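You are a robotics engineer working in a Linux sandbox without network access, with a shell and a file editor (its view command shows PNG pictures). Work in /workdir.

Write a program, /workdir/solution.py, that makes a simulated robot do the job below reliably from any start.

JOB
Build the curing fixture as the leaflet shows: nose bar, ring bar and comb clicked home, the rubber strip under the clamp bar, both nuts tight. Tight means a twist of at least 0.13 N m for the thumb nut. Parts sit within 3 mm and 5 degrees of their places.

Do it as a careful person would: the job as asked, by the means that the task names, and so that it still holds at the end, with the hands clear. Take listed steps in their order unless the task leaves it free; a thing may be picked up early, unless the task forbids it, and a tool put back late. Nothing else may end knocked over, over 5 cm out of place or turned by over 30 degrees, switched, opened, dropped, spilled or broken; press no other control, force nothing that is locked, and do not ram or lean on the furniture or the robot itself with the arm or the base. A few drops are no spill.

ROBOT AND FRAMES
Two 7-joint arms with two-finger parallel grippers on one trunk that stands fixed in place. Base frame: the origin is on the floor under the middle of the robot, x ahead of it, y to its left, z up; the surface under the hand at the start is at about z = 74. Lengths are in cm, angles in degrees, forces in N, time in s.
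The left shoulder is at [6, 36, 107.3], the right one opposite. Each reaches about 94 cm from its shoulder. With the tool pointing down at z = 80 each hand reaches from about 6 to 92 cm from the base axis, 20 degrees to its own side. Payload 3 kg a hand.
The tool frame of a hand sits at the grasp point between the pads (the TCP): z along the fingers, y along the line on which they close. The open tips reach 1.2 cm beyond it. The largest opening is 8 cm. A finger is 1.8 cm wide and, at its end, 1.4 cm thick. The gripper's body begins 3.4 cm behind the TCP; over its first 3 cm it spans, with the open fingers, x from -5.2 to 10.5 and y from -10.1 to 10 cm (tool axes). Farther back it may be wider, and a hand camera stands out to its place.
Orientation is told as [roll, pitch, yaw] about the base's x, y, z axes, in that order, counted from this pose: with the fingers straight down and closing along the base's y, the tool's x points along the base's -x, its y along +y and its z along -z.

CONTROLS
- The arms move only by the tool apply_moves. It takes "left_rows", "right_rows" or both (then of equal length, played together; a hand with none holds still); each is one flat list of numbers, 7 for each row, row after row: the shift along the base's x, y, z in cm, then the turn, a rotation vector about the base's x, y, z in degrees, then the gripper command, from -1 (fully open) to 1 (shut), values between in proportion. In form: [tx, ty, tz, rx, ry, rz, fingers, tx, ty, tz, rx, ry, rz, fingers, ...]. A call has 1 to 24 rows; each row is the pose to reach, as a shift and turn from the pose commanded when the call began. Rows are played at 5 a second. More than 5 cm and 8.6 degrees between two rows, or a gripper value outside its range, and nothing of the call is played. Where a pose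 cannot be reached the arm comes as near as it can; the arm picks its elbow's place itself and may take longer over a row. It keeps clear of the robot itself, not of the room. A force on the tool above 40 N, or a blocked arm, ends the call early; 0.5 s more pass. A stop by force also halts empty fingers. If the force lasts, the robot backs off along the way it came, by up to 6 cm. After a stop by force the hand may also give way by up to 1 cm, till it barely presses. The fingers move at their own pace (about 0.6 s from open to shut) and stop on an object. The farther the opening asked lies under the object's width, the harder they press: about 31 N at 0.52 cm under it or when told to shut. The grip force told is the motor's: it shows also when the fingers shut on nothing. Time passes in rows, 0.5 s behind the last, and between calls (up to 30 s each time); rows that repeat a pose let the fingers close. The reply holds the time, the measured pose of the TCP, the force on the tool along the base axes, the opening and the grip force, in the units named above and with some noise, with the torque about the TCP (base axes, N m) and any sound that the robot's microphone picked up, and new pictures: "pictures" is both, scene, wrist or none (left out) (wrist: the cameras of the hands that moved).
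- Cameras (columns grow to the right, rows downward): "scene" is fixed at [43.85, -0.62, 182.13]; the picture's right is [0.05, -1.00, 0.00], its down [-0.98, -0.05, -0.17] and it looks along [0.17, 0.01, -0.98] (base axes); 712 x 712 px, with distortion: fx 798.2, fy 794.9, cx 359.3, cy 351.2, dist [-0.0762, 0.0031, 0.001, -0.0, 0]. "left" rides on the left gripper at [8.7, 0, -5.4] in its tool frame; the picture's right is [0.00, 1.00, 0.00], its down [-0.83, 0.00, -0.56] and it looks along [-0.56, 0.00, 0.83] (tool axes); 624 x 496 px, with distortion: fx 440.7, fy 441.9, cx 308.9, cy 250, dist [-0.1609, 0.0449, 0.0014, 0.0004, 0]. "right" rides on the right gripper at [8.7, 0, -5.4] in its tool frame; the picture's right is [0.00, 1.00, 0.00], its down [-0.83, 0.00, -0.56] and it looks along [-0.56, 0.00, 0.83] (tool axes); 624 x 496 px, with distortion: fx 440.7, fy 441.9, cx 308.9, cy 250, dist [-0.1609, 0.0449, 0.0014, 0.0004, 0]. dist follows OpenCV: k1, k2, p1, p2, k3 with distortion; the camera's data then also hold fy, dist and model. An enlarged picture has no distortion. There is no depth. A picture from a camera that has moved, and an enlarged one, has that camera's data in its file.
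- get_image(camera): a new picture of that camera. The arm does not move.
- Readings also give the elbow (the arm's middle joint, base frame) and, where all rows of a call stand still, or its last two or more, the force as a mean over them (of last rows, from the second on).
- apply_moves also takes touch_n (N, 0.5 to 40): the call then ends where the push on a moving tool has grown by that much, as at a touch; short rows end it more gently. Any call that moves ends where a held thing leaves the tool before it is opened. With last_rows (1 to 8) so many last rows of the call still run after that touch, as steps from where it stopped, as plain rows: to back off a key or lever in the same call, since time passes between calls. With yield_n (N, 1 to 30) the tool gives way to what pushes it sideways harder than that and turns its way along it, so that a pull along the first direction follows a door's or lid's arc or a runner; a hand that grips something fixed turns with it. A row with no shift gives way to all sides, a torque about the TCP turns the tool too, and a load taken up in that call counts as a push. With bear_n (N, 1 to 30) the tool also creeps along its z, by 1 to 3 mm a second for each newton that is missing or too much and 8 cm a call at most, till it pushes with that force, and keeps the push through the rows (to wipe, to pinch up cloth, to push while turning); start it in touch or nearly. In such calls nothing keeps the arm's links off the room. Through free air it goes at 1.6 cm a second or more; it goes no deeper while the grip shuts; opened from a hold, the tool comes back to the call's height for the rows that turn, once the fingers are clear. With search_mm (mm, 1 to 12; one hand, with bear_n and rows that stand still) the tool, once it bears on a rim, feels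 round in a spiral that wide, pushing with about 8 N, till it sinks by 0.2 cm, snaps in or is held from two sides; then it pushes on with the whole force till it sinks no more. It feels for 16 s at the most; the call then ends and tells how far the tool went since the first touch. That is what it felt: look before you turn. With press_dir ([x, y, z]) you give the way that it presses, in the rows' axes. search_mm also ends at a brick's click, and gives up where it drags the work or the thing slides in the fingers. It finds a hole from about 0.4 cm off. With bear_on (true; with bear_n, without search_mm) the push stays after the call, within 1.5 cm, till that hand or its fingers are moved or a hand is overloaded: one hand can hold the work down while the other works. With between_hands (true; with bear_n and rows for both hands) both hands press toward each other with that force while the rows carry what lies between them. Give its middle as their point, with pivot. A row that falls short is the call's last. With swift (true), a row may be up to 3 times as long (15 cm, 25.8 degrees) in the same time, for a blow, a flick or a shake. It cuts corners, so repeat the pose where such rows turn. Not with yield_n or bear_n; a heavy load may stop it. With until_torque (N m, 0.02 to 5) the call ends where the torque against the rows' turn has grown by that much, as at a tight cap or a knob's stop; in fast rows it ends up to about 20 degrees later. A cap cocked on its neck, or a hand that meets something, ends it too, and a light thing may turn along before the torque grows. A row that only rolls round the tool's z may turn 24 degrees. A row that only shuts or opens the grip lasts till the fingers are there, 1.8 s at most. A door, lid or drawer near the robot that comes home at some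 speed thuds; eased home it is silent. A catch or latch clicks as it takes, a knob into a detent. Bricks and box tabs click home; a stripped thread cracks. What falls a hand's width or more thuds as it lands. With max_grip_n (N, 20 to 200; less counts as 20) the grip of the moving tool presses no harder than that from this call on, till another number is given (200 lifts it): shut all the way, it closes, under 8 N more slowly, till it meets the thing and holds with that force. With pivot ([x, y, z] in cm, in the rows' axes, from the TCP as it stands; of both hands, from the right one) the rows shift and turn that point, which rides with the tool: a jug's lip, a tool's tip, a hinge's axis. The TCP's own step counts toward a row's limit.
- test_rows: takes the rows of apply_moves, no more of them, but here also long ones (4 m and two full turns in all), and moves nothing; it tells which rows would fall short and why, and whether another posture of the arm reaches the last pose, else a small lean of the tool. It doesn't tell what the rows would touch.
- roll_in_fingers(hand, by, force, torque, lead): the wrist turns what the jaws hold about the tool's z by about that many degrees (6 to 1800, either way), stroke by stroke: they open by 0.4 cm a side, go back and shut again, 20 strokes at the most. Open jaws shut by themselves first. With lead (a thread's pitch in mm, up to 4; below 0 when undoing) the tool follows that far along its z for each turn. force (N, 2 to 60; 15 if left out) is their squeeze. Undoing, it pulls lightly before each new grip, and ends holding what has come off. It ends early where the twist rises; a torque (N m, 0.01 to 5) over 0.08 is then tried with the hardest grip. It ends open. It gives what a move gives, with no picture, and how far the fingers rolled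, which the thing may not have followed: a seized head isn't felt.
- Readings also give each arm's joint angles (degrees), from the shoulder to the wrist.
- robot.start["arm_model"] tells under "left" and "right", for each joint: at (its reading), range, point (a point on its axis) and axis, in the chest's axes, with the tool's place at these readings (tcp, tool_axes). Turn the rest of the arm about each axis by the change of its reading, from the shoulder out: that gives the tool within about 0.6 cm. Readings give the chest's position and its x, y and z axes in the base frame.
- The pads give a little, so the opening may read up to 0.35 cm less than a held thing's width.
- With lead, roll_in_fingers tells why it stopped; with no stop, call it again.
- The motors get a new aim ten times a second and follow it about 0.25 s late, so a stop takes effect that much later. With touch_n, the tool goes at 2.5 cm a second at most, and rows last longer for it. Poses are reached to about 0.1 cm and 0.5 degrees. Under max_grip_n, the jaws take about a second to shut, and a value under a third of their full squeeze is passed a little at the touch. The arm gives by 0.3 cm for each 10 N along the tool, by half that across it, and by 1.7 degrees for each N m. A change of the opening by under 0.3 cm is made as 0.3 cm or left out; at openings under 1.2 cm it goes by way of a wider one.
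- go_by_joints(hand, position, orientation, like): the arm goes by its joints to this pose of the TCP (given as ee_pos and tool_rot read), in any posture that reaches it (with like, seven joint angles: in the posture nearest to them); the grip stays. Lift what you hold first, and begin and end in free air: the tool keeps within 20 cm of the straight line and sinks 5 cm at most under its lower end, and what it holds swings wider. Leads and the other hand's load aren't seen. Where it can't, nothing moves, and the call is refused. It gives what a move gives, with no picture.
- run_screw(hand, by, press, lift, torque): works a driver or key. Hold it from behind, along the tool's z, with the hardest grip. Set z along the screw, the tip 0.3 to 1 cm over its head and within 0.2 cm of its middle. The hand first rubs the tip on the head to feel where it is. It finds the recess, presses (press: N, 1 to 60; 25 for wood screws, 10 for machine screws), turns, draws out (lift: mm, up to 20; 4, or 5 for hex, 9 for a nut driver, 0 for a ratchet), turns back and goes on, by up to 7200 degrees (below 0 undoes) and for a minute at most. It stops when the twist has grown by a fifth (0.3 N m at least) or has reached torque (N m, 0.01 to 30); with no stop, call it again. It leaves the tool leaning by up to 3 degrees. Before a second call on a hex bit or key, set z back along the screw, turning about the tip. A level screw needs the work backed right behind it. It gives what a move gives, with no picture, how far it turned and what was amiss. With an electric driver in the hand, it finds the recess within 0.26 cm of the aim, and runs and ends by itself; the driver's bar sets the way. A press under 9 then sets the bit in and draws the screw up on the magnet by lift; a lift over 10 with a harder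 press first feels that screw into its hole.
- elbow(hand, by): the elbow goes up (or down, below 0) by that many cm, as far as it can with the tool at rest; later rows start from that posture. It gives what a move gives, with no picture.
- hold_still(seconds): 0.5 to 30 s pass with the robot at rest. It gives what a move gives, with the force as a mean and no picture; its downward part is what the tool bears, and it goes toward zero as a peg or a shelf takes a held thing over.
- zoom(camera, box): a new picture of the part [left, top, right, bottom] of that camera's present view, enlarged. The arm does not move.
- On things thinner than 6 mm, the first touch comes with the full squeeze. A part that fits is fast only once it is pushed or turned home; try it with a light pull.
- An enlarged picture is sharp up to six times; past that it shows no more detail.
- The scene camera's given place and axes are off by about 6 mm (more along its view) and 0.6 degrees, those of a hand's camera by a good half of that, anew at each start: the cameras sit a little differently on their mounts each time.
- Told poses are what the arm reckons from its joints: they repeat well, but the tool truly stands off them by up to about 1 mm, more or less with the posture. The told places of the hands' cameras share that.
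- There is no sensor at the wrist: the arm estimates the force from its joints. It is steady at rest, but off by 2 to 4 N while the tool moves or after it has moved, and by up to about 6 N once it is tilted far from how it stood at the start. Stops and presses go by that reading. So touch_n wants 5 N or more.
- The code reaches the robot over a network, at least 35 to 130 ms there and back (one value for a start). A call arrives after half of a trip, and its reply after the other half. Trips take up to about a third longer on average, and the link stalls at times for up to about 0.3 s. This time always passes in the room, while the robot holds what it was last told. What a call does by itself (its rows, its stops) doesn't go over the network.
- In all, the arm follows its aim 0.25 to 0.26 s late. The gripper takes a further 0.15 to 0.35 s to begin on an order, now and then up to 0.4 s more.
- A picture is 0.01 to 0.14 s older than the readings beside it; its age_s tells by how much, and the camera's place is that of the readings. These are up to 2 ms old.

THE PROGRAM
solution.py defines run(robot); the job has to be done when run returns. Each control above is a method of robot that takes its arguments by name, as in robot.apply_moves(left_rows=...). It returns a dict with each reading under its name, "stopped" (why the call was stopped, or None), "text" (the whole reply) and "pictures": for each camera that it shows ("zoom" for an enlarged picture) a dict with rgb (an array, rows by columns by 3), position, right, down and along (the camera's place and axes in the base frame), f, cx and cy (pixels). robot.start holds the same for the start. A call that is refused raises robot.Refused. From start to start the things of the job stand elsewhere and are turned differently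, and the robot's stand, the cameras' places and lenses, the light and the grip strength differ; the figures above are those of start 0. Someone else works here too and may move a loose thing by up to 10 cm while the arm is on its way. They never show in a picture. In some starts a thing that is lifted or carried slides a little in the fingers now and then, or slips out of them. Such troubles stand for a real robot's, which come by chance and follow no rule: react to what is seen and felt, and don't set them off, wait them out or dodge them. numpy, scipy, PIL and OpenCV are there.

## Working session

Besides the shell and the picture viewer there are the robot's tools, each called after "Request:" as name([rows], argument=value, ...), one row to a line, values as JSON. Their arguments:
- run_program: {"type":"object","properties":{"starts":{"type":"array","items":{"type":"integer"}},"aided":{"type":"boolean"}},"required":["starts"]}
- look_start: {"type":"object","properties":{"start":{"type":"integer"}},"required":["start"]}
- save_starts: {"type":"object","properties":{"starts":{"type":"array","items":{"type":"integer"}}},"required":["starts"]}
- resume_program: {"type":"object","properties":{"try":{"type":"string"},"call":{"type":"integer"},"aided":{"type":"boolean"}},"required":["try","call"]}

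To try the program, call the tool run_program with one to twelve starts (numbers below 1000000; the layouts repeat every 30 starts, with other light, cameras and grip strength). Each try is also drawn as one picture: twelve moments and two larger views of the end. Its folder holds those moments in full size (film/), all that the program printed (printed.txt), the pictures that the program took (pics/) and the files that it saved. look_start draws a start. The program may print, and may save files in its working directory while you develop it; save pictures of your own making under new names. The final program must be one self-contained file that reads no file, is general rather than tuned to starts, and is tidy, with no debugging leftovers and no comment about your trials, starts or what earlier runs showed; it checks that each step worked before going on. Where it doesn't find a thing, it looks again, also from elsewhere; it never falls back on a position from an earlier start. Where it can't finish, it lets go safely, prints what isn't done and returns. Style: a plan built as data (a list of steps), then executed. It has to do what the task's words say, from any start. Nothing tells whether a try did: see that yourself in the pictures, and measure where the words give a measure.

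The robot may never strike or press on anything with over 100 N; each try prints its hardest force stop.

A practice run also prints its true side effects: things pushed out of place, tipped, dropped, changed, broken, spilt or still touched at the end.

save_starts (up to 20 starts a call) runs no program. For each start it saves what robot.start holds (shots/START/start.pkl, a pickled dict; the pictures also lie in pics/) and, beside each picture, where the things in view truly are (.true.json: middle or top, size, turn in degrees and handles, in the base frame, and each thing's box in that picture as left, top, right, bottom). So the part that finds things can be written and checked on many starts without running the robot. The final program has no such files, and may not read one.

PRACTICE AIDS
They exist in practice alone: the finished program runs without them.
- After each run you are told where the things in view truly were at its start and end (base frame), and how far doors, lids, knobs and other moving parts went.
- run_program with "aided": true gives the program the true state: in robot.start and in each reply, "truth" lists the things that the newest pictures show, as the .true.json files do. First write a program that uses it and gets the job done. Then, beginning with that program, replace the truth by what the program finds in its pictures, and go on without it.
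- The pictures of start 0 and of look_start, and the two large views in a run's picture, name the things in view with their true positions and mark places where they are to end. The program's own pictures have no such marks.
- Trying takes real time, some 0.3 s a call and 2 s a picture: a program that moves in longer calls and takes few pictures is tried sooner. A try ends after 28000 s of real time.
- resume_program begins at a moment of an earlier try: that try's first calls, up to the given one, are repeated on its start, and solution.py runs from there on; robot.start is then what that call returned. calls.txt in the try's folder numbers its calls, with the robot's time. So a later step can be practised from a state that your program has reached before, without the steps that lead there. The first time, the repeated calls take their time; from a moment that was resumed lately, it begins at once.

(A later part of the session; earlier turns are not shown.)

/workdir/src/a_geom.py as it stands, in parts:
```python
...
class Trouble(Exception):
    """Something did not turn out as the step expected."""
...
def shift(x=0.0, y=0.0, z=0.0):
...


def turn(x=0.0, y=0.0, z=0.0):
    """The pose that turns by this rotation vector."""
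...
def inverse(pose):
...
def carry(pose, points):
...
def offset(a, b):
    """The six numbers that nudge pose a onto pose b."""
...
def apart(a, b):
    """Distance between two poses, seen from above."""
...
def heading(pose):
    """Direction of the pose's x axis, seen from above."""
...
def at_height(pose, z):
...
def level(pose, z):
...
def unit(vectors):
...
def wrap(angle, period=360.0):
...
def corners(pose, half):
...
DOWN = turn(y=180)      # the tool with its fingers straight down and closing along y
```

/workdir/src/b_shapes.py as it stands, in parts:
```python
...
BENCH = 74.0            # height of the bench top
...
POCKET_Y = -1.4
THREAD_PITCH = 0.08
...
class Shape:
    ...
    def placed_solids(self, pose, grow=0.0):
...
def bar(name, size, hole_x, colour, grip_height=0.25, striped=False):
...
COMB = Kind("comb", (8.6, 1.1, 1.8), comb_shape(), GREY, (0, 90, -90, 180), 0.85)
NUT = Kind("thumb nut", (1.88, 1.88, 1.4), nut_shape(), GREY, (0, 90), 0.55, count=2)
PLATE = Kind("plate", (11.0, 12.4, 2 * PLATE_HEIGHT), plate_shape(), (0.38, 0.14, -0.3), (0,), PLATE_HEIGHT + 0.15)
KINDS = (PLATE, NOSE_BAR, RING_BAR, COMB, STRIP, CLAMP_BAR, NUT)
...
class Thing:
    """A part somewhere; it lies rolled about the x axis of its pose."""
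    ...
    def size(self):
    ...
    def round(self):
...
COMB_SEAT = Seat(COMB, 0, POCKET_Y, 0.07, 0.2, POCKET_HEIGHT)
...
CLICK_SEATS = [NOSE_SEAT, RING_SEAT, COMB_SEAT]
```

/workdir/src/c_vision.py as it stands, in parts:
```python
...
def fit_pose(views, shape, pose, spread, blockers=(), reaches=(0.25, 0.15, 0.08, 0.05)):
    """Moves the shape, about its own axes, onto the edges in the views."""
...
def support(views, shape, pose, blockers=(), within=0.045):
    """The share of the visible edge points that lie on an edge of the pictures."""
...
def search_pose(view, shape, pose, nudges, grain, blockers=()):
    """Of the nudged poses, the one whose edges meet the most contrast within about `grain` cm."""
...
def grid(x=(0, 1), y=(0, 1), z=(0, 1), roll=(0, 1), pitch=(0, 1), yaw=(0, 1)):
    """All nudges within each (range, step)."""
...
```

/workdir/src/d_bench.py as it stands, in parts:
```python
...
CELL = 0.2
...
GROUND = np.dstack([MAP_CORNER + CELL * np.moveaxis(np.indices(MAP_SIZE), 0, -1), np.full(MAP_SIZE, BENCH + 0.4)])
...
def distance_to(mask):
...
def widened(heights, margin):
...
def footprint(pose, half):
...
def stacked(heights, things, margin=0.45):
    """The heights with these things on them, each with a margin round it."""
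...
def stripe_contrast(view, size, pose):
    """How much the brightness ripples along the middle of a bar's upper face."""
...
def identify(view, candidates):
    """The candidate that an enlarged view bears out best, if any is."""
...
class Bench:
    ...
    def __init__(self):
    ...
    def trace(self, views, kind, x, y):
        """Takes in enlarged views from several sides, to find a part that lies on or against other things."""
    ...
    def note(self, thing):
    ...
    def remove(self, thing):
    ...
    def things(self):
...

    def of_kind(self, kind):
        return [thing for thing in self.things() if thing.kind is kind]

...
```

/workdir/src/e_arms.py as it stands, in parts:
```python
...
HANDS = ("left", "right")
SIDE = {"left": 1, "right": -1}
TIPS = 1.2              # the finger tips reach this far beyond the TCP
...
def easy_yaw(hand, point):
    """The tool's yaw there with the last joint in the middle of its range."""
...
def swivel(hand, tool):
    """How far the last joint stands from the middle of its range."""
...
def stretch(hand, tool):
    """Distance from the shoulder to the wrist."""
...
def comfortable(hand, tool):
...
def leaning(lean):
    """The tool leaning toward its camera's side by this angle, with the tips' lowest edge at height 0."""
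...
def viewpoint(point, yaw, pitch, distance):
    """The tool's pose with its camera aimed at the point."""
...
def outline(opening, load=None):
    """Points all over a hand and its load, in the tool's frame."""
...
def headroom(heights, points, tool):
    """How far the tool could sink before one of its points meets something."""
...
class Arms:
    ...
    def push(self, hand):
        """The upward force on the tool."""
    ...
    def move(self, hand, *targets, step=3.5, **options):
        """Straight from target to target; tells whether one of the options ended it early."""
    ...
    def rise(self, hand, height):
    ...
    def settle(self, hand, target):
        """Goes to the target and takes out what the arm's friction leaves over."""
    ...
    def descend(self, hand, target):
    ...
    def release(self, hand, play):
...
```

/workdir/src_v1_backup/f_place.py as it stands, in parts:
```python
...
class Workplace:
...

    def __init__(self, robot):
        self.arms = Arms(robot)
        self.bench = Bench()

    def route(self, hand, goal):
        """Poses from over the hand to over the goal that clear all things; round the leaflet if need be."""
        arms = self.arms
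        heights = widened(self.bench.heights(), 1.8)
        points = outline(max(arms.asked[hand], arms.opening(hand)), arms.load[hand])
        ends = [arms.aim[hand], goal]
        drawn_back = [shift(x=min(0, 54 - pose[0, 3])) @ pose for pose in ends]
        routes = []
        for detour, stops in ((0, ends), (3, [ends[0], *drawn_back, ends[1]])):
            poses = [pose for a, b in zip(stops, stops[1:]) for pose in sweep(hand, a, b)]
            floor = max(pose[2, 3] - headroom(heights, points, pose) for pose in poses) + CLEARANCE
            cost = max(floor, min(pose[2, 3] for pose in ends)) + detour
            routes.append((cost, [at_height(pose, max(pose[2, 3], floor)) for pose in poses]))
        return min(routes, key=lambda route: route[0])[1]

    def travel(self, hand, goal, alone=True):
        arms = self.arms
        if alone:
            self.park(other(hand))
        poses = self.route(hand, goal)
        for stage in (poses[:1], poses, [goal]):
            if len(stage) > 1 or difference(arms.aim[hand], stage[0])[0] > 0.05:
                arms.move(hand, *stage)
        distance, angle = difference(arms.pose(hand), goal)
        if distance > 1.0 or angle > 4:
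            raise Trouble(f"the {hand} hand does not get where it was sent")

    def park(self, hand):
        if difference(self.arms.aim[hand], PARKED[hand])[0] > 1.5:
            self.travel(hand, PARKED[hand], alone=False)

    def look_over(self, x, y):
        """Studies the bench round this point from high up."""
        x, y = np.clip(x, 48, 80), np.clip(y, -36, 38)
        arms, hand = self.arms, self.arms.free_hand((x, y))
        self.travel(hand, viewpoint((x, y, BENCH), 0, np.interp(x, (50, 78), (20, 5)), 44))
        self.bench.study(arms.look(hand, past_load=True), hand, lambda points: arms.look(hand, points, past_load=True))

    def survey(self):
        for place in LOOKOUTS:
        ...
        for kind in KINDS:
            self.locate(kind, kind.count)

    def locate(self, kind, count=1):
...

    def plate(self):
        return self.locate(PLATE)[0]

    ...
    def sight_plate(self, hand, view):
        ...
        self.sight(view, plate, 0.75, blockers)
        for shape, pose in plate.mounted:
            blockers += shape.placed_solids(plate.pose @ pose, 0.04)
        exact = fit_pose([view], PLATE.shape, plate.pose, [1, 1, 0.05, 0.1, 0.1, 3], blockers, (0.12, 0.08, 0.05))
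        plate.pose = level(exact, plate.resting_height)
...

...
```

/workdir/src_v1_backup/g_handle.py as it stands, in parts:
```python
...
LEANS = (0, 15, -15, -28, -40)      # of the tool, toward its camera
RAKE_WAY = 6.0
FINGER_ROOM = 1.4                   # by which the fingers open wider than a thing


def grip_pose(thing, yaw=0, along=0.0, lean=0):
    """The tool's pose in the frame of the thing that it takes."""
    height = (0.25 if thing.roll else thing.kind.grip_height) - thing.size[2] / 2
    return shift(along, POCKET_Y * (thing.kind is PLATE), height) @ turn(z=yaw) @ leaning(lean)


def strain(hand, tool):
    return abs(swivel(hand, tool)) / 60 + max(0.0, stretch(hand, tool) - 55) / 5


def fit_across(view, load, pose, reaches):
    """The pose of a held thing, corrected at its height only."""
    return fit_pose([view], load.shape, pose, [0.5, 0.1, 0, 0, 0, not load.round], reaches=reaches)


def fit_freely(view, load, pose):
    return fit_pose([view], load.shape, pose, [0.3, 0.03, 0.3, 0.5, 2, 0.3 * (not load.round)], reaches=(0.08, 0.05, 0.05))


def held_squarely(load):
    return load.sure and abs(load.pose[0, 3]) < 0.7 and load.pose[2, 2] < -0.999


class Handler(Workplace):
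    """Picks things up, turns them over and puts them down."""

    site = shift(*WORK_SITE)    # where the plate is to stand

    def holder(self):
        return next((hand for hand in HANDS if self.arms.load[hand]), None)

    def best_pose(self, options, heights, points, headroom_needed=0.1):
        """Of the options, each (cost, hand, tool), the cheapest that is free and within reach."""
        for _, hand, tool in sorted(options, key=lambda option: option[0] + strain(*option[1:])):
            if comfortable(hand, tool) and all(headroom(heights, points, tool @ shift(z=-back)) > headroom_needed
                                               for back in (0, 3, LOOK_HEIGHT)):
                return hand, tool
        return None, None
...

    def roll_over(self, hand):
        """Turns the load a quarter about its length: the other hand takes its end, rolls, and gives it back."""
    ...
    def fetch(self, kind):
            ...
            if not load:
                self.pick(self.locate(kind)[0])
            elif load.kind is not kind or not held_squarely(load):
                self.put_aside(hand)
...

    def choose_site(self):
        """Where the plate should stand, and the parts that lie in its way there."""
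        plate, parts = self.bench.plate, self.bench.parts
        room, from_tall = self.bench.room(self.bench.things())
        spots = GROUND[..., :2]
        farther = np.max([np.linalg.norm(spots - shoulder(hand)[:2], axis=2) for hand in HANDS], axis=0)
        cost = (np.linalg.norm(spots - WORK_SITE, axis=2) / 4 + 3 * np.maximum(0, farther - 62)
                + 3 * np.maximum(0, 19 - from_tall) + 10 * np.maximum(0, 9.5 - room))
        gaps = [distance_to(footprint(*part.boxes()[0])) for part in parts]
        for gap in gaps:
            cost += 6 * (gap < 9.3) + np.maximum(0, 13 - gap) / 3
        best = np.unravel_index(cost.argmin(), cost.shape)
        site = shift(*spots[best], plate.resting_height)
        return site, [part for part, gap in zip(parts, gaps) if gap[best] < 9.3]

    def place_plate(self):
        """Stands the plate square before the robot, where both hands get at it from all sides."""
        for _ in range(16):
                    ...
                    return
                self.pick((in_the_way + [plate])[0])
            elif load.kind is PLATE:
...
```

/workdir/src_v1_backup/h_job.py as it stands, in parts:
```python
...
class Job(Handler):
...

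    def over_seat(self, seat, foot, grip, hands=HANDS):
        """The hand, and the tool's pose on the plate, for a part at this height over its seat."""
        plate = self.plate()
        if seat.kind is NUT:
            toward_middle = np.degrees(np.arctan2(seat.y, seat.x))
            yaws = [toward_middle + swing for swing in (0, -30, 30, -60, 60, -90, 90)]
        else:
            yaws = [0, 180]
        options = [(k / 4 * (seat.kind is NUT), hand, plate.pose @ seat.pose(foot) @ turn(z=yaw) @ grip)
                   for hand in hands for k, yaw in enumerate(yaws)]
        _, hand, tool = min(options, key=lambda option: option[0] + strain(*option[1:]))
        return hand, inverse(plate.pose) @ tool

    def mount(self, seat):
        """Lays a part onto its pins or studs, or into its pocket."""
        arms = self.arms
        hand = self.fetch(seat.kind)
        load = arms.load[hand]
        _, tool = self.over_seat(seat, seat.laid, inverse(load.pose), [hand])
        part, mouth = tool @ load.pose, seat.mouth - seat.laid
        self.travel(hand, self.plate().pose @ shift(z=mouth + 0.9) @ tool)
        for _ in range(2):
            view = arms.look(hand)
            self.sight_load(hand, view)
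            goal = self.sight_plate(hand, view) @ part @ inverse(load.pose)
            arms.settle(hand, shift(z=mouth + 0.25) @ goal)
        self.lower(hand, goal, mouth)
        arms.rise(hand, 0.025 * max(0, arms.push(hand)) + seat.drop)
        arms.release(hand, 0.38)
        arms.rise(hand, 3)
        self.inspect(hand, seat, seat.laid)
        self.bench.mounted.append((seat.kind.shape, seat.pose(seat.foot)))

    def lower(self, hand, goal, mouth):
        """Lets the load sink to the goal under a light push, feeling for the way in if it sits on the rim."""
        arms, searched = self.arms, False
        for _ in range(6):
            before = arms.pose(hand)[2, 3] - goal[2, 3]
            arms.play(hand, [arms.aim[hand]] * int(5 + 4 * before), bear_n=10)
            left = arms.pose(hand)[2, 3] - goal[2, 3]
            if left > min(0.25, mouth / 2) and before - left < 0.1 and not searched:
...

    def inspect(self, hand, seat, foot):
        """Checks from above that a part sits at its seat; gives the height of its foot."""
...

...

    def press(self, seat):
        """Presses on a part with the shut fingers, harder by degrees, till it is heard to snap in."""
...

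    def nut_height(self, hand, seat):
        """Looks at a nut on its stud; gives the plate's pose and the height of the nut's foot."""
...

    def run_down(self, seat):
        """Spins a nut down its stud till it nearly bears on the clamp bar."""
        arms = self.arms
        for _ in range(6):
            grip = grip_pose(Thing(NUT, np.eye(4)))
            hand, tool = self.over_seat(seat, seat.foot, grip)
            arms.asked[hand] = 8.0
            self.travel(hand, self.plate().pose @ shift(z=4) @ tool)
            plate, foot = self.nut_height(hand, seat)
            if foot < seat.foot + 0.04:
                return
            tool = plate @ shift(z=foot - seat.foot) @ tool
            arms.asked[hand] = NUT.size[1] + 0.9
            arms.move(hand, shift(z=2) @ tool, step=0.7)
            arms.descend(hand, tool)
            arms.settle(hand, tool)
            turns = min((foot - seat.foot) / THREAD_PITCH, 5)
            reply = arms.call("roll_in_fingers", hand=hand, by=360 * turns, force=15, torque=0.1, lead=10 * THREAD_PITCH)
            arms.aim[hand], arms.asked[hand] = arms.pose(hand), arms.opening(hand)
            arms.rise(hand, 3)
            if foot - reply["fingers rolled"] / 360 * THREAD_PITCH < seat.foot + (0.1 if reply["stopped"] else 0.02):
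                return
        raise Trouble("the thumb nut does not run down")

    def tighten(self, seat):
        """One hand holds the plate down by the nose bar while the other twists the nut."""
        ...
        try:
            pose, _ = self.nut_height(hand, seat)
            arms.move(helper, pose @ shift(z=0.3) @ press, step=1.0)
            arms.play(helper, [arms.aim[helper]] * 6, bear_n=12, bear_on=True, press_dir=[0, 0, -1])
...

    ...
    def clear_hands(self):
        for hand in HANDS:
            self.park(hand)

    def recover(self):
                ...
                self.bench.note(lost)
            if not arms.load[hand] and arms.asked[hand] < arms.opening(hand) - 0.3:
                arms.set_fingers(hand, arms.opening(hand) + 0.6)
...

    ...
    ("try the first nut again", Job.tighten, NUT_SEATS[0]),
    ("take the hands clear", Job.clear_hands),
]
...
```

```bash
cd /workdir; cat > w/ed.py <<'E'
def sub(f,a,b,n=1):
    s=open(f).read(); assert s.count(a)>=1,(f,a); assert n!=1 or s.count(a)==1,(f,a,s.count(a)); open(f,'w').write(s.replace(a,b))
def cut(f,a,b,new):
    s=open(f).read(); i=s.index(a); j=s.index(b,i) if b else len(s); open(f,'w').write(s[:i]+new+s[j:])
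E
python3 - <<'E'
import sys; sys.path.insert(0,'w')
from ed import *
f='src/f_place.py'
sub(f,'''                arms.move(hand, *stage)
        distance''','''                arms.move(hand, *stage)
        arms.lift_elbow(hand)
        distance''')
cut(f,'    def survey(self):','    def plate(self):','''    def trace(self, kind, x, y):
        """Looks at the things round this point from three sides, for a part that lies on or against others."""
        arms, plate, point = self.arms, self.plate(), np.array([x, y, BENCH + 2])
        heights, points = widened(self.bench.heights(), 1.8), outline(8.0)
        posts = {hand: [tool for swing in range(-120, 121, 20)
                        if comfortable(hand, tool := viewpoint(point, easy_yaw(hand, point) + swing, 0, 27))
                        and headroom(heights, points, tool) > CLEARANCE] for hand in HANDS}
        hand = max(HANDS, key=lambda hand: len(posts[hand]) + SIDE[hand] * y / 10)
        if len(posts[hand]) < 3:
            return
        views, arms.asked[hand] = [], 8.0
        for k in (0, len(posts[hand]) // 2, -1):
            self.travel(hand, posts[hand][k])
            views.append(arms.look(hand, corners(shift(*point), np.array([11, 11, 2]))))
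        plate.pose = fit_pose(views, plate.shape, plate.pose, [0.2, 0.2, 0, 0, 0, 1], reaches=(0.25, 0.15, 0.08))
        self.bench.trace(views, kind, x, y)

    def survey(self):
        for place in LOOKOUTS:
            self.look_over(*place)
        for kind in KINDS:
            self.locate(kind)

    def searches(self, kind):
        """The ways to look for a thing, each (action, arguments): first where it was last, then all over."""
        last = [thing.pose[:2, 3] for thing in self.bench.of_kind(kind) if not thing.sure]
        yield from ((self.look_over, place) for place in last)
        if kind is not PLATE:
            yield from ((self.trace, (kind, *place)) for place in last + [self.plate().pose[:2, 3]])
        yield from ((self.look_over, place) for place in MORE_LOOKOUTS + LOOKOUTS)
        if kind is not PLATE:
            yield from ((self.trace, (kind, *thing.pose[:2, 3])) for thing in self.bench.things())

    def locate(self, kind):
        """All loose things of this kind, fallen ones first."""
        bench, searches = self.bench, self.searches(kind)
        count = kind.count - sum(seat.kind is kind for seat in bench.mounted)
        while len(found := [thing for thing in bench.of_kind(kind) if thing.sure]) < count:
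            action, arguments = next(searches, (None, ()))
            if not action:
                raise Trouble(f"the {kind.name} is nowhere to be seen")
            action(*arguments)
        bench.parts = [part for part in bench.parts if part.sure or part.kind is not kind]
        return sorted(found, key=lambda thing: not thing.fallen)

''')
sub(f,'''        for shape, pose in plate.mounted:
            blockers += shape.placed_solids(plate.pose @ pose, 0.04)
''','''        for seat in plate.mounted:
            blockers += seat.kind.shape.placed_solids(plate.pose @ seat.pose(seat.foot), 0.04)
''')

f='src/g_handle.py'
cut(f,'RAKE_WAY','def fit_across','''FINGER_ROOM = 1.4                   # by which the fingers open wider than a thing


def grip_pose(thing, yaw=0, lean=0):
    """The tool's pose in the frame of the thing that it takes."""
    height = (0.25 if thing.roll or thing.fallen else thing.kind.grip_height) - thing.size[2] / 2
    return shift(0, POCKET_Y * (thing.kind is PLATE), height) @ turn(z=yaw) @ leaning(lean)


def grips(thing):
    """The ways to take a thing, each (cost, pose of the tool).

    A nut on its rim is taken with a steep lean, so that leaning the other way stands it up.
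    """
    yaws = range(0, 360, 20) if thing.round else (90, 270) if thing.on_rim else (0, 180)
    places = (0,) if thing.kind in (NUT, PLATE) else (0, -1.5, 1.5, -2.8, 2.8, -3.6, 3.6)
    depth = thing.size[2] / 2 - carry(grip_pose(thing), (0, 0, TIPS))[2]
    raises = (0,) if thing.kind is PLATE else np.arange(0, depth - 0.27, 0.25)
    for yaw, along, lean, higher in itertools.product(yaws, places, LEANS, raises):
        cost = 10 - abs(lean + 13) / 3 if thing.on_rim else 10 * bool(along or lean) + abs(along) + abs(lean) / 6
        spot = thing.pose @ shift(along)
        yield cost + 8 * higher, level(spot, spot[2, 3] + higher) @ grip_pose(thing, yaw, lean)


def pushes(thing, side):
    """The ways to set the shut fingers behind a thing, to push it toward this side of its own; each (cost, tool)."""
    depth = thing.size[0] if thing.round else np.abs(turn(z=side)[:3, 0]) @ thing.size
    back = thing.pose @ turn(z=side) @ shift(x=-depth / 2, z=-0.5 if thing.kind is PLATE else -0.25)
    back, hand_points = level(back, max(back[2, 3], BENCH + 0.2)), outline(0.0)
    for yaw, lean in itertools.product(range(0, 360, 45), LEANS):
        tool = turn(z=yaw) @ leaning(lean)
        points = carry(tool, hand_points)
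        yield yaw % 90 / 15 + abs(lean) / 10, back @ shift(x=-0.55 - points[points[:, 2] < 1.5, 0].max()) @ tool


def strain(hand, tool):
    return abs(swivel(hand, tool)) / 60 + max(0.0, stretch(hand, tool) - 55) / 5


def free(heights, points, tool, needed=0.1):
    """Whether the hand can come down to this pose."""
    return all(headroom(heights, points, tool @ shift(z=-back)) > needed for back in (0, 3, LOOK_HEIGHT))


''')
sub(f,'load.pose[2, 2] < -0.999','load.pose[2, 2] < -0.9985')
cut(f,'    site = shift(*WORK_SITE)','    def roll_over','''    def __init__(self, robot):
        super().__init__(robot)
        self.site = shift(*WORK_SITE)   # where the plate is to stand
        self.failed = []                # poses of the tool at which a grip or a push came to nothing

    def holder(self):
        return next((hand for hand in HANDS if self.arms.load[hand]), None)

    def cheapest(self, options, fits, hands=HANDS):
        """Of the options, each (cost, tool), the cheapest that fits and is within reach, as (hand, tool)."""
        ranked = [(cost + 6 * sum(np.abs(tool - pose).max() < 0.3 for pose in self.failed) + strain(hand, tool), hand, tool)
                  for cost, tool in options if fits(tool) for hand in hands if comfortable(hand, tool)]
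        return min(ranked, key=lambda option: option[0])[1:] if ranked else None

    def choose_grip(self, thing, others):
        """The hand, the tool's pose and the opening to take a thing with; a tight fit only where no other will do."""
        surroundings = self.bench.surroundings()
        for margin, opening in ((0.45, thing.width + FINGER_ROOM), (0.1, thing.width + 0.8)):
            heights, points = stacked(surroundings, others, margin), np.vstack([outline(opening), outline(thing.width)])
            if choice := self.cheapest(grips(thing), lambda tool: free(heights, points, tool)):
                return *choice, opening
        return None

    def approach(self, thing, hand, tool, opening):
        """Has a close look at the thing and goes down to the tool's pose beside it; gives that in the thing's frame."""
        arms = self.arms
        if thing.round and not thing.fallen:
            thing.pose = shift(*thing.pose[:3, 3]) @ turn(z=heading(tool @ DOWN))
        grip = inverse(thing.pose) @ tool
        arms.asked[hand] = 8.0
        self.travel(hand, tool @ shift(z=-LOOK_HEIGHT))
        if not thing.fallen:
            view = arms.look(hand, corners(thing.pose, thing.size / 2 + 1.6))
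            self.sight(view, thing, 1.2)
            rivals = [Thing(COMB, thing.pose, roll) for roll in COMB.rolls if thing.kind is COMB and roll != thing.roll]
            rival = identify(view, [replace(rival, pose=level(rival.pose, rival.resting_height)) for rival in rivals])
            if rival and rival.score > thing.score:
                self.bench.note(rival)
                raise Trouble("the comb lies otherwise than it seemed from afar")
        thing.sure = False
        arms.asked[hand] = opening
        arms.move(hand, thing.pose @ grip @ shift(z=-3), step=1.5)
        arms.descend(hand, thing.pose @ grip)
        arms.settle(hand, thing.pose @ grip)
        return grip

    def pick(self, *things):
        """Lifts the first of the things that the fingers get at, or else makes room at the first."""
        for thing in things:
            if choice := self.choose_grip(thing, self.bench.others(thing)):
                hand, tool, _ = choice
                self.failed.append(tool)
                self.take(hand, thing, self.approach(thing, *choice))
                self.failed.pop()
                self.bench.remove(thing)
                return self.arms.rise(hand, 2.5)
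        self.make_room(things[0])

    def take(self, hand, thing, grip):
        """Shuts the fingers, which centre the thing, and notes how it sits between them."""
        arms = self.arms
        arms.grip(hand, thing.width, 1.2 if thing.fallen else 0.4)
        tool = arms.pose(hand)
        pose = at_height(tool @ inverse(grip), thing.pose[2, 3])
        load = arms.load[hand] = Thing(thing.kind, inverse(tool) @ pose, thing.roll, mounted=thing.mounted, sure=False)
        if thing.fallen or thing.on_rim:
            return
        view = arms.look(hand)
        pose = fit_across(view, load, pose, (0.25, 0.15, 0.08, 0.05))
        seen = fit_freely(view, load, pose)
        load.pose, load.in_view = inverse(tool) @ pose, (inverse(view.pose) @ pose, inverse(view.pose) @ seen)
        load.sure = support([view], load.shape, seen) > GOOD_FIT
        if load.kind.striped and load.roll % 180 == 0:
            load.roll = 0 if stripe_contrast(view, load.size, seen) > 0.015 else 180

    def sight_load(self, hand, view):
        """Corrects the pose of the load from a view; raises where it has slid too far in the fingers."""
        load, tool = self.arms.load[hand], self.arms.pose(hand)
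        pose, first_seen = (view.pose @ pose for pose in load.in_view)
        slides = grid(x=(0.9, 0.04), z=(0.3, 0.1)) - (0, 0, 0.3, 0, 0, 0)
        fits = [fit_freely(view, load, start) for start in (first_seen, search_pose(view, load.shape, first_seen, slides, 0.03))]
        stayed, slid = (support([view], load.shape, fit) for fit in fits)
        seen = fits[int(slid > stayed + 0.05)]
        if np.any(np.abs(offset(first_seen, seen)[::2]) > (0.1, 0.15, 1.5)):
            pose = seen @ inverse(first_seen) @ pose
        load.pose = inverse(tool) @ fit_across(view, load, pose, (0.08, 0.05))
        load.sure = max(stayed, slid) > GOOD_FIT
        if not held_squarely(load):
            raise Trouble(f"the {load.kind.name} has slid in the fingers")

    def free_spot(self, hand, keep_free):
        """A pose of the tool that sets its load down flat in the open, where either hand can take it again."""
        arms = self.arms
        load = arms.load[hand]
        room, from_tall = (field[::8, ::8] for field in self.bench.room(self.bench.things()))
        spots = GROUND[::8, ::8, :2]
        from_plate = np.linalg.norm(spots - keep_free, axis=2)
        cost = (np.linalg.norm(spots - arms.aim[hand][:2, 3], axis=2) / 10 + np.linalg.norm(spots - WORK_SITE, axis=2) / 5
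                + 2 * np.maximum(0, 18 - from_plate) + np.maximum(0, 16 - from_tall) + 3 * np.maximum(0, 7 - room))
        cost[(room < load.size[0] / 2 + 0.8) | (from_plate < 15)] = np.inf
        upright = load.pose @ turn(x=90 * load.on_rim)
        lean = max(range(-44, 19), key=lambda lean: abs((leaning(lean) @ upright)[2, 2]))
        heights, points = self.bench.heights(), outline(arms.opening(hand) + FINGER_ROOM, load)
        lowest = carry(leaning(lean), points)[:, 2].min()
        best = [index for index in zip(*np.unravel_index(np.argsort(cost, axis=None)[:40], cost.shape)) if cost[index] < np.inf]
        options = [(cost[index], shift(*spots[index], BENCH - lowest) @ turn(z=yaw) @ leaning(lean))
                   for index in best for yaw in range(0, 360, 30)]
        choice = self.cheapest(options, lambda tool: free(heights, points, tool, -0.05), [hand])
        if not choice:
            raise Trouble(f"there is no free spot for the {load.kind.name}")
        return choice[1]

    def put_down(self, hand, tool):
        """Lowers the load toward this pose of the tool till it touches the bench, and lets go."""
        arms = self.arms
        self.travel(hand, shift(z=2.5) @ tool)
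        arms.move(hand, shift(z=-0.15) @ tool, step=0.3, touch_n=8)
        thing = arms.release(hand, FINGER_ROOM)
        thing.pose, thing.sure = level(thing.pose, thing.resting_height), thing.sure and thing.pose[2, 2] > 0.99
        self.bench.note(thing)
        arms.rise(hand, 4)

    def put_aside(self, hand, keep_free=None):
        keep_free = self.plate().pose[:2, 3] if keep_free is None else keep_free
        self.put_down(hand, self.free_spot(hand, keep_free))

    def choose_push(self, thing):
        """A push on the thing or a neighbour that frees it, as (what is pushed, the way it goes, hand, tool)."""
        bench = self.bench
        surroundings, unsafe, points = bench.surroundings(), bench.unsafe(), outline(0.0)
        options = []
        for pushed in (each for each in bench.things() if apart(each.pose, thing.pose) < 14):
            for side, length in itertools.product(range(0, 360, 30 if pushed.round else 90), (3, 6, 10)):
                way = length * unit((pushed.pose @ turn(z=side))[:3, 0] * (1, 1, 0))
                cost = (5 * (pushed is not thing) + 3 * (side % 180 == 0 and not pushed.round) + abs(length - 6) / 2
                        + np.linalg.norm(pushed.pose[:2, 3] + way[:2] - WORK_SITE) / 4)
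                options.append((cost, pushed, side, way))
        for _, pushed, side, way in sorted(options, key=lambda option: option[0]):
            rest, moved = bench.others(pushed), replace(pushed, pose=shift(*way) @ pushed.pose)
            foot = BENCH + 2 if pushed.kind is PLATE else corners(pushed.pose, pushed.size / 2)[:, 2].min()
            around, heights = stacked(surroundings, rest, 0.3), stacked(surroundings, bench.things(), 0.3)
            blocked = unsafe | (around > foot + 0.3)
            overlaps = [np.sum(blocked & footprint(shift(*way * share) @ pushed.pose, pushed.size / 2))
                        for share in np.linspace(0, 1.1, 8)]
            if max(overlaps) > overlaps[0] + 5:
                continue
            choice = self.cheapest(pushes(pushed, side), lambda tool: free(heights, points, tool) and all(
                headroom(around, points, shift(*way * share) @ tool) > 0.1 for share in np.linspace(0.2, 1.1, 7)))
            after = (moved, rest) if pushed is thing else (thing, [each for each in rest if each is not thing] + [moved])
            if choice and self.choose_grip(*after):
                return pushed, way, *choice
        raise Trouble(f"the fingers do not get at the {thing.kind.name}")

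    def make_room(self, thing):
        """Pushes a thing that cannot be gripped where it lies, or its neighbour, into the open with the finger tips."""
        arms = self.arms
        try:
            pushed, way, hand, tool = self.choose_push(thing)
            self.failed.append(tool)
            self.approach(pushed, hand, tool, 0.0)
            start = arms.aim[hand]
            arms.move(hand, shift(*way + 0.55 * unit(way)) @ start, step=0.5, touch_n=12)
            pushed.pose = shift(*(arms.aim[hand] - start)[:3, 3] - 0.55 * unit(way)) @ pushed.pose
            arms.move(hand, shift(*-0.5 * unit(way)) @ arms.aim[hand])
            arms.rise(hand, 5)
        finally:
            thing.sure = False

    def searches(self, kind):
        """When all looking has failed, the plate is pushed aside: the part may have slid under it."""
        yield from super().searches(kind)
        if kind is not PLATE:
            place = self.plate().pose[:2, 3]
            yield self.make_room, [Thing(kind, shift(*place, BENCH + kind.size[2] / 2), fallen=True)]
            yield self.look_over, place
            yield self.trace, (kind, *place)

''')
sub(f,'self.pick(self.locate(kind)[0])','self.pick(*self.locate(kind))')
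cut(f,'    def choose_site','    def place_plate','''    def choose_site(self):
        """Where the plate should stand, and the parts that lie in its way there."""
        plate, parts = self.bench.plate, self.bench.parts
        room, from_tall = self.bench.room([])
        spots = GROUND[..., :2]
        outside = np.maximum(0, np.abs(spots - (50, 0)) - (8, 12)).sum(2)
        cost = (np.linalg.norm(spots - WORK_SITE, axis=2) / 4 + 5 * outside
                + 3 * np.maximum(0, 19 - from_tall) + 10 * np.maximum(0, 9.5 - room))
        body = np.ones(np.int32(plate.size[:2] / CELL) | 1, np.uint8)
        gaps = [distance_to(cv2.dilate(footprint(part.pose, part.size / 2).astype(np.uint8), body) > 0) for part in parts]
        for gap in gaps:
            cost += 6 * (gap < 3) + np.maximum(0, 7 - gap) / 3
        best = np.unravel_index(cost.argmin(), cost.shape)
        site = shift(*spots[best], plate.resting_height)
        return site, [part for part, gap in zip(parts, gaps) if gap[best] < 3]

''')
sub(f,'''                    self.locate(kind, kind.count)
''','''                    self.locate(kind)
''')
sub(f,'self.pick((in_the_way + [plate])[0])','self.pick(*in_the_way or [plate])')
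sub('src/d_bench.py','''    def of_kind(self''','''    def others(self, thing):
        return [each for each in self.things() if each is not thing]

    def of_kind(self''')

f='src/h_job.py'
cut(f,'    def over_seat','    def lower(','''    def over_seat(self, seat, foot, grip, hands=HANDS):
        """The hand, and the tool's pose on the plate, for a part at this height over its seat."""
        plate = self.plate()
        if seat.kind is NUT:
            toward_middle = np.degrees(np.arctan2(seat.y, seat.x))
            yaws = [toward_middle + swing for swing in (0, -30, 30, -60, 60, -90, 90)]
        else:
            yaws = [0, 180]
        options = [(k / 4 * (seat.kind is NUT), hand, plate.pose @ seat.pose(foot) @ turn(z=yaw) @ grip)
                   for hand in hands for k, yaw in enumerate(yaws)]
        _, hand, tool = min(options, key=lambda option: option[0] + strain(*option[1:]))
        return hand, inverse(plate.pose) @ tool

    def mount(self, seat):
        """Lays a part at its seat, as often as it takes till it is seen to sit there."""
        bench = self.bench
        for _ in range(6):
            if seat in bench.mounted:
                return
            place = self.plate().pose @ seat.pose(seat.laid)
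            near = [part for part in bench.of_kind(seat.kind) if apart(part.pose, place) < 4]
            if near and not self.holder() and self.sits(seat):
                bench.remove(near[0])
                bench.mounted.append(seat)
            else:
                self.lay(seat)
        if seat not in bench.mounted:
            raise Trouble(f"the {seat.kind.name} does not sit at its place")

    def doubt(self, seat, why):
        """Counts a part as loose again, so that the next attempt looks at it anew."""
        self.bench.mounted.remove(seat)
        self.bench.note(Thing(seat.kind, self.plate().pose @ seat.pose(seat.laid), sure=False))
        raise Trouble(f"the {seat.kind.name} {why}")

    def lay(self, seat):
        """Lays a part onto its pins or studs, or into its pocket."""
        arms = self.arms
        hand = self.fetch(seat.kind)
        load = arms.load[hand]
        _, tool = self.over_seat(seat, seat.laid, inverse(load.pose), [hand])
        part, mouth = tool @ load.pose, seat.mouth - seat.laid
        self.travel(hand, self.plate().pose @ shift(z=mouth + 0.9) @ tool)
        for _ in range(2):
            view = arms.look(hand)
            self.sight_load(hand, view)
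            goal = self.sight_plate(hand, view) @ part @ inverse(load.pose)
            arms.settle(hand, shift(z=mouth + 0.25) @ goal)
        self.lower(hand, goal, mouth)
        arms.rise(hand, 0.025 * max(0, arms.push(hand)) + seat.drop)
        self.bench.note(replace(arms.release(hand, 0.38), sure=False))
        arms.rise(hand, 3)

''')
cut(f,'    def inspect','    def press(','''    def sight_seat(self, hand, seat):
        """Looks at a seat; gives the plate's pose and the height of its part's foot, or None if none sits there."""
        view, shape = self.arms.look(hand), seat.kind.shape
        plate = self.sight_plate(hand, view)
        expected = plate @ seat.pose((seat.foot + seat.laid) / 2)
        if seat.kind is NUT:
            rival = seen = fit_pose([view], shape, search_pose(view, shape, expected, grid(z=(0.4, 0.04)), 0.05),
                                    [0.01, 0.01, 0.3, 0.1, 0.1, 0], reaches=(0.08, 0.05))
        else:
            askew = search_pose(view, shape, expected, grid(x=(1.0, 0.05), z=(0.6, 0.2), pitch=(6, 2)), 0.05)
            rival, seen = (fit_pose([view], shape, start, [0.1, 0.1, 0.1, 0.5, 1, 1], reaches=(0.12, 0.08, 0.05))
                           for start in (askew, expected))
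        miss, foot = offset(expected, seen), (inverse(plate) @ seen)[2, 3] - seat.kind.size[2] / 2
        borne_out = support([view], shape, seen) > max(GOOD_FIT, support([view], shape, rival) - 0.1)
        in_place = np.abs(miss[:2]).max() < 0.25 and seat.foot - 0.2 < foot < seat.laid + 0.2 and np.abs(miss[3:]).max() < 3
        return plate, foot if borne_out and in_place else None

    def sits(self, seat):
        """Whether a part is seen to sit at its seat, from above or else from aside."""
        lower_hand = min(HANDS, key=lambda hand: apart(self.arms.aim[hand], self.plate().pose))
        for swing in (0, 40):
            hand, tool = self.over_seat(seat, seat.laid, shift(z=6) @ turn(z=swing) @ DOWN, [lower_hand])
            self.arms.asked[hand] = 8.0
            self.travel(hand, self.plate().pose @ tool)
            if self.sight_seat(hand, seat)[1] is not None:
                return True
        return False

    def click(self, seat):
        """Presses this part home, and the earlier ones again where a catch was heard to let go."""
        self.mount(seat)
        due = CLICK_SEATS[:CLICK_SEATS.index(seat) + 1]
        for each in due[min(self.arms.latched, len(due) - 1):] + due:
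            if self.arms.latched < len(due):
                self.press(each)
        if self.arms.latched < len(due):
            self.doubt(seat, "has not clicked")

''')
cut(f,'    def nut_height','    def tighten','''    def run_down(self, seat):
        """Spins a nut down its stud till it nearly bears on the clamp bar."""
        arms = self.arms
        self.mount(seat)
        for _ in range(6):
            hand, tool = self.over_seat(seat, seat.foot, grip_pose(Thing(NUT, np.eye(4))))
            arms.asked[hand] = 8.0
            self.travel(hand, self.plate().pose @ shift(z=4) @ tool)
            plate, foot = self.sight_seat(hand, seat)
            if foot is None:
                self.doubt(seat, "is not on its stud")
            if foot < seat.foot + 0.04:
                return
            tool = plate @ shift(z=foot - seat.foot) @ tool
            arms.asked[hand] = NUT.size[1] + 0.9
            arms.move(hand, shift(z=2) @ tool, step=0.7)
            arms.descend(hand, tool)
            arms.settle(hand, tool)
            turns = min((foot - seat.foot) / THREAD_PITCH, 5)
            reply = arms.spin(hand, by=360 * turns, force=15, torque=0.1, lead=10 * THREAD_PITCH)
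            if foot - reply["fingers rolled"] / 360 * THREAD_PITCH < seat.foot + (0.1 if reply["stopped"] else 0.02):
                return
        raise Trouble("the thumb nut does not run down")

''')
sub(f,'''            pose, _ = self.nut_height(hand, seat)
            arms.move(helper''','''            pose = self.sight_plate(hand, arms.look(hand))
            arms.move(helper''')
sub(f,'''            pose, _ = self.nut_height(hand, seat)
            arms.asked''','''            pose = self.sight_plate(hand, arms.look(hand))
            arms.asked''')
cut(f,'''        for hand in HANDS:
            if arms.load[hand] and arms.opening(hand) < 0.4:''','            if not arms.load[hand] and arms.asked','''        while arms.dropped:
            lost = arms.dropped.pop()
            self.bench.note(replace(lost, pose=level(lost.pose, lost.resting_height), sure=False))
        for hand in HANDS:
''')
sub(f,'''    ("take the hands clear"''','''    ("make sure that all catches still hold", Job.click, COMB_SEAT),
    ("take the hands clear"''')
E
cd w; cat > maps.py <<'E'
from lib import *
ims=[];names=[]
for r in sys.argv[1:]:
    for d in sorted(glob.glob(f'/workdir/runs/{r}*')):
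        fs=sorted(glob.glob(d+'/state*.pkl'))
        if not fs: continue
        b,_=load_bench(fs[0]); J=Handler.__new__(Handler); J.bench=b; J.failed=[]
        t=time.time(); site,way=J.choose_site(); t1=time.time()-t
        out=[]
        for th in b.things():
            if th.kind is not PLATE and th not in way: old=b.plate.pose; b.plate.pose=site
            c=J.choose_grip(th,b.others(th))
            if c is None:
                try:
                    p,w,h,tool=J.choose_push(th); out.append(f'{th.kind.name}:PUSH {p.kind.name} {w[:2].round(0)} side{wrap(np.degrees(np.arctan2(w[1],w[0]))-heading(p.pose)):.0f} {h[0]} lean{np.degrees(np.arcsin(tool[2,0] if 0 else -tool[2,0])):.0f}')
                except Trouble: out.append(th.kind.name+':NONE!!!')
            else:
                h,tool,op=c
                g=inverse(th.pose)@tool; lean=np.degrees(np.arcsin(-tool[2,0])); al=carry(g,(0,0,TIPS))[0]
                if abs(lean)>1 or abs(al)>.1 or op<th.width+1: out.append(f'{th.kind.name}:{h[0]} lean{lean:.0f} al{al:.1f}'+(' tight' if op<th.width+1 else ''))
            if th.kind is not PLATE and th not in way: b.plate.pose=old
        print(d.split('/')[-1],'site',site[:2,3],[p.kind.name for p in way],out,f'{time.time()-t:.1f}s',flush=True)
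        ims.append(draw_bench(b,[site])); names.append(d.split('_')[-1])
mont(ims,'/workdir/w/a.png',min(len(ims),5),names,size=660 if len(ims)<3 else 396)
E
OMP_NUM_THREADS=1 python3 maps.py 021_start7 022_ 027_ 028_
```

```text
021_start7 site [ 42. -12.] [] ['ring bar:PUSH ring bar [-6.  1.] side90 l lean0'] 2.2s
022_start0 site [49.8 -4.8] [] ['nose bar:r lean15 al-0.0', 'thumb nut:r lean15 al-0.0'] 1.9s
022_start11 site [44. -1.] [] [] 2.1s
022_start20 site [49.6 12.8] [] ['thumb nut:l lean15 al-0.0', 'comb:NONE!!!'] 19.4s
022_start28 site [47.  0.] [] ['clamp bar:l lean0 al-2.8', 'nose bar:l lean0 al1.5'] 2.0s
022_start3 site [44.2 11.4] ['rubber strip'] ['ring bar:r lean-15 al0.0'] 2.4s
022_start8 site [49.6  0. ] [] ['clamp bar:PUSH clamp bar [-3.  1.] side90 l lean-40'] 2.3s
027_start1 site [42.  -0.8] [] ['clamp bar:l lean-15 al0.0'] 2.3s
027_start10 site [ 44.6 -12. ] [] [] 2.1s
027_start12 site [44.6 -5.4] [] [] 1.7s
027_start13 site [42. 12.] [] ['clamp bar:l lean15 al0.0'] 1.9s
027_start14 site [44.8 11.8] [] ['clamp bar:PUSH clamp bar [-6. -1.] side90 l lean0'] 2.1s
027_start15 site [ 47. -12.] [] ['nose bar:r lean0 al-1.5'] 1.9s
027_start16 site [47.  0.] [] [] 2.0s
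027_start2 site [ 44.4 -12. ] [] [] 1.8s
027_start4 site [47.  0.] [] ['ring bar:r lean0 al3.6'] 1.8s
027_start5 site [49.8  1.2] [] ['comb:r lean0 al-1.5', 'nose bar:PUSH nose bar [-3. -1.] side90 r lean15'] 2.0s
027_start6 site [58.4 -4.2] [] ['comb:r lean0 al1.5', 'nose bar:r lean15 al0.0'] 1.7s
027_start9 site [ 49.6 -12. ] [] ['thumb nut:r lean-28 al0.0'] 1.8s
028_start17 site [ 42. -12.] ['comb'] [] 1.9s
028_start18 site [56.6  2.8] [] ['nose bar:r lean-15 al-1.5'] 1.7s
028_start19 site [49.2  2.6] ['rubber strip'] [] 1.8s
028_start21 site [49.8 -1.4] [] [] 1.8s
028_start22 site [ 44.4 -12. ] ['thumb nut'] [] 1.9s
028_start23 site [45.6 -3. ] [] [] 1.7s
028_start24 site [44.   1.4] [] ['rubber strip:PUSH rubber strip [-6.  0.] side90 l lean0'] 2.2s
028_start25 site [42.  -7.2] [] [] 1.8s
028_start26 site [57.8  0.4] [] ['ring bar:PUSH ring bar [-5. -3.] side90 l lean-40'] 1.9s
028_start27 site [58.  -4.2] ['comb'] ['comb:l lean0 al-1.5'] 1.7s
028_start29 site [56.8 -8.2] [] [] 1.8s
```

```bash
cd /workdir/w; cat > m20.py <<'E'
from lib import *
ims=[]
for d in ('022_start20','022_start8','028_start26'):
    b,_=load_bench(sorted(glob.glob(f'/workdir/runs/{d}/state*.pkl'))[0])
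    print(d,[(t.kind.name,t.roll,t.pose[:2,3].round(1),round(heading(t.pose))) for t in b.things()])
    ims.append(draw_bench(b)[0:260,130:530])
    f=sorted(glob.glob(f'/workdir/runs/{d}/pics/000_scene.png'))
    ims.append(cv2.imread(f[0])[0:400,50:665,::-1] if f else ims[-1])
mont(ims,'a.png',2,['']*6,size=600)
E
OMP_NUM_THREADS=1 python3 m20.py
```

```text
022_start20 [('ring bar', 0, array([50.6, -0.5]), 78), ('clamp bar', 0, array([72.3, 13.8]), 53), ('thumb nut', 0, array([80.2,  3.7]), 90), ('thumb nut', 0, array([74.4,  0.2]), 90), ('nose bar', 0, array([ 78.7, -19.2]), 46), ('comb', 90, array([80.6, -6.3]), 59), ('rubber strip', 0, array([ 68.3, -19.6]), 45), ('plate', 0, array([63.2, -3.1]), -70)]
022_start8 [('rubber strip', 0, array([59.5, 17.8]), 129), ('thumb nut', 0, array([69.6, 11.8]), 90), ('ring bar', 0, array([76.8, 20.7]), 157), ('thumb nut', 0, array([75.6,  5.4]), 90), ('clamp bar', 0, array([81.6,  5.8]), 80), ('nose bar', 0, array([74.9, -3.9]), 167), ('comb', 90, array([ 76.7, -16.3]), 3), ('plate', 0, array([58.4, -2. ]), 155)]
028_start26 [('nose bar', 0, array([46.4, -0.2]), 119), ('thumb nut', 0, array([65.8, 14.4]), 180), ('rubber strip', 0, array([72.7, 24.9]), 63), ('ring bar', 0, array([79.3,  8.1]), 117), ('clamp bar', 0, array([80.7, 25.3]), 119), ('thumb nut', 0, array([ 66.5, -10.9]), 90), ('comb', 90, array([ 66.2, -18.6]), 51), ('plate', 0, array([67.6,  0.9]), -90)]
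```

View /workdir/w/a.png

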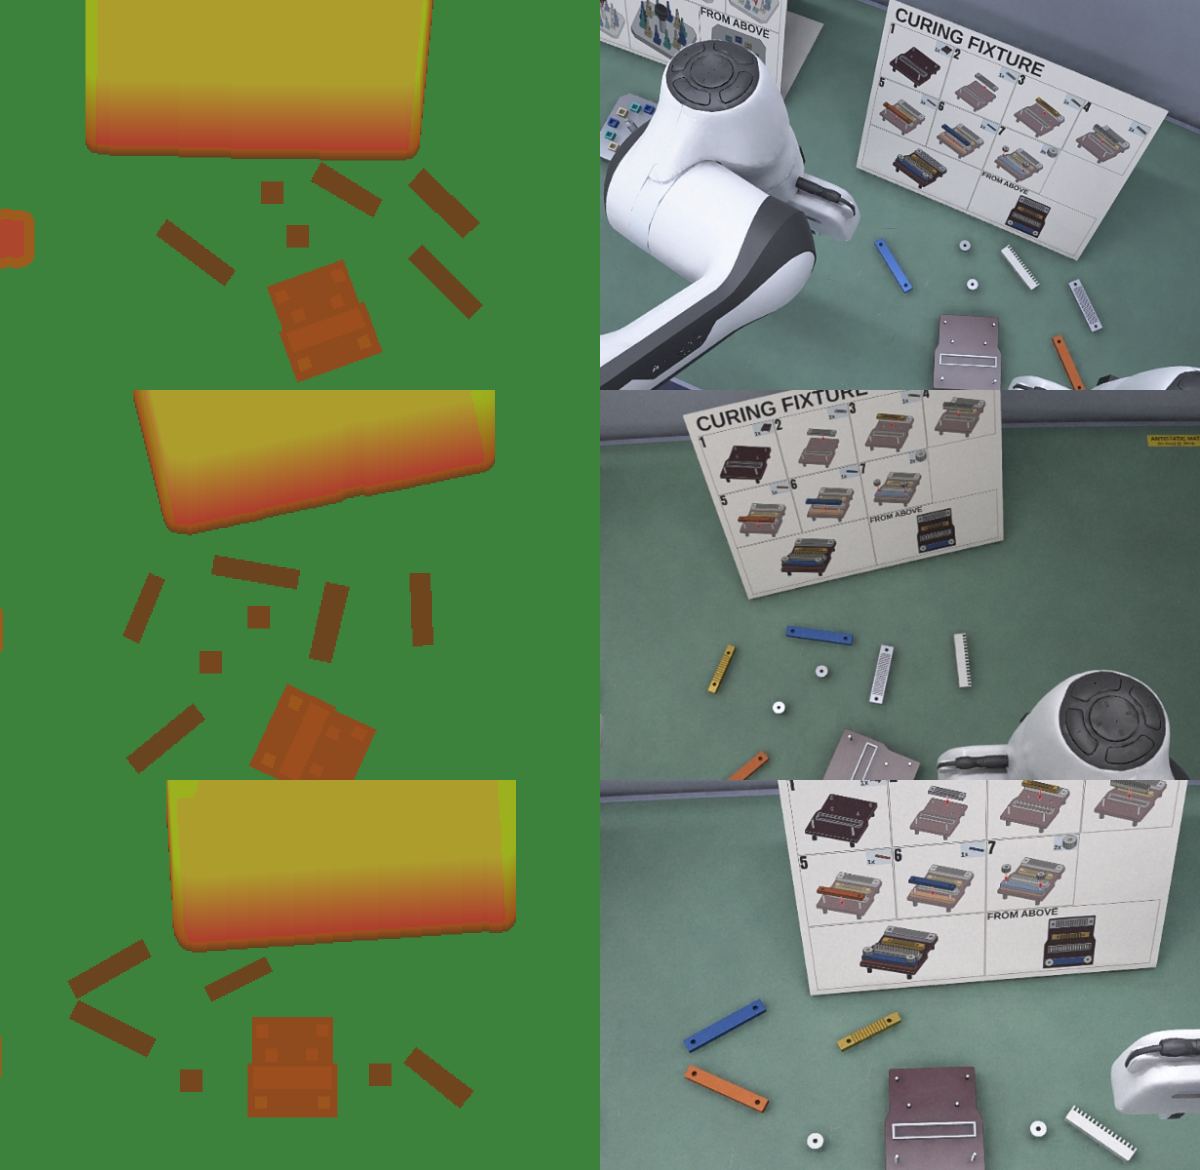

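```bash
cd /workdir/w; cat > m20.py <<'E'
from lib import *
b,_=load_bench(sorted(glob.glob(f'/workdir/runs/022_start20/state*.pkl'))[0]); J=Handler.__new__(Handler); J.bench=b; J.failed=[]
b.plate.pose=J.choose_site()[0]
thing=pushed=b.of_kind(COMB)[0]
S,unsafe,points=b.surroundings(),b.unsafe(),outline(0.)
for side in (0,90,180,270):
  for L in (3,6,10):
    way=L*unit((pushed.pose@turn(z=side))[:3,0]*(1,1,0)); rest=b.others(pushed); moved=replace(pushed,pose=shift(*way)@pushed.pose)
    around,heights=stacked(S,rest,.3),stacked(S,b.things(),.3); blocked=unsafe|(around>BENCH+.3)
    ov=[int(np.sum(blocked&footprint(shift(*way*s)@pushed.pose,pushed.size/2))) for s in np.linspace(0,1.1,8)]
    c=J.cheapest(pushes(pushed,side),lambda t:free(heights,points,t))
    c2=J.cheapest(pushes(pushed,side),lambda tool: free(heights, points, tool) and all(headroom(around, points, shift(*way * share) @ tool) > 0.1 for share in np.linspace(0.2, 1.1, 7)))
    print(side,L,way[:2],ov,bool(c),bool(c2),bool(J.choose_grip(moved,rest)))
E
OMP_NUM_THREADS=1 python3 m20.py
```

```text
0 3 [1.54 2.57] [0, 0, 0, 0, 0, 1, 5, 11] True True False
0 6 [3.08 5.15] [0, 0, 0, 5, 19, 56, 91, 149] True True False
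0 10 [5.14 8.58] [0, 0, 11, 56, 133, 216, 298, 361] True True False
90 3 [-2.57  1.54] [0, 0, 0, 0, 0, 0, 0, 0] False False True
90 6 [-5.15  3.08] [0, 0, 0, 0, 0, 0, 0, 13] False False True
90 10 [-8.58  5.14] [0, 0, 0, 0, 4, 101, 94, 5] False False True
180 3 [-1.54 -2.57] [0, 0, 0, 0, 0, 0, 0, 0] False False True
180 6 [-3.08 -5.15] [0, 0, 0, 0, 0, 0, 0, 0] False False True
180 10 [-5.14 -8.58] [0, 0, 0, 0, 0, 0, 0, 0] False False True
270 3 [ 2.57 -1.54] [0, 0, 0, 5, 19, 42, 75, 115] True True False
270 6 [ 5.15 -3.08] [0, 0, 19, 75, 149, 231, 318, 378] True True False
270 10 [ 8.58 -5.14] [0, 5, 93, 231, 378, 413, 453, 453] True False False
```

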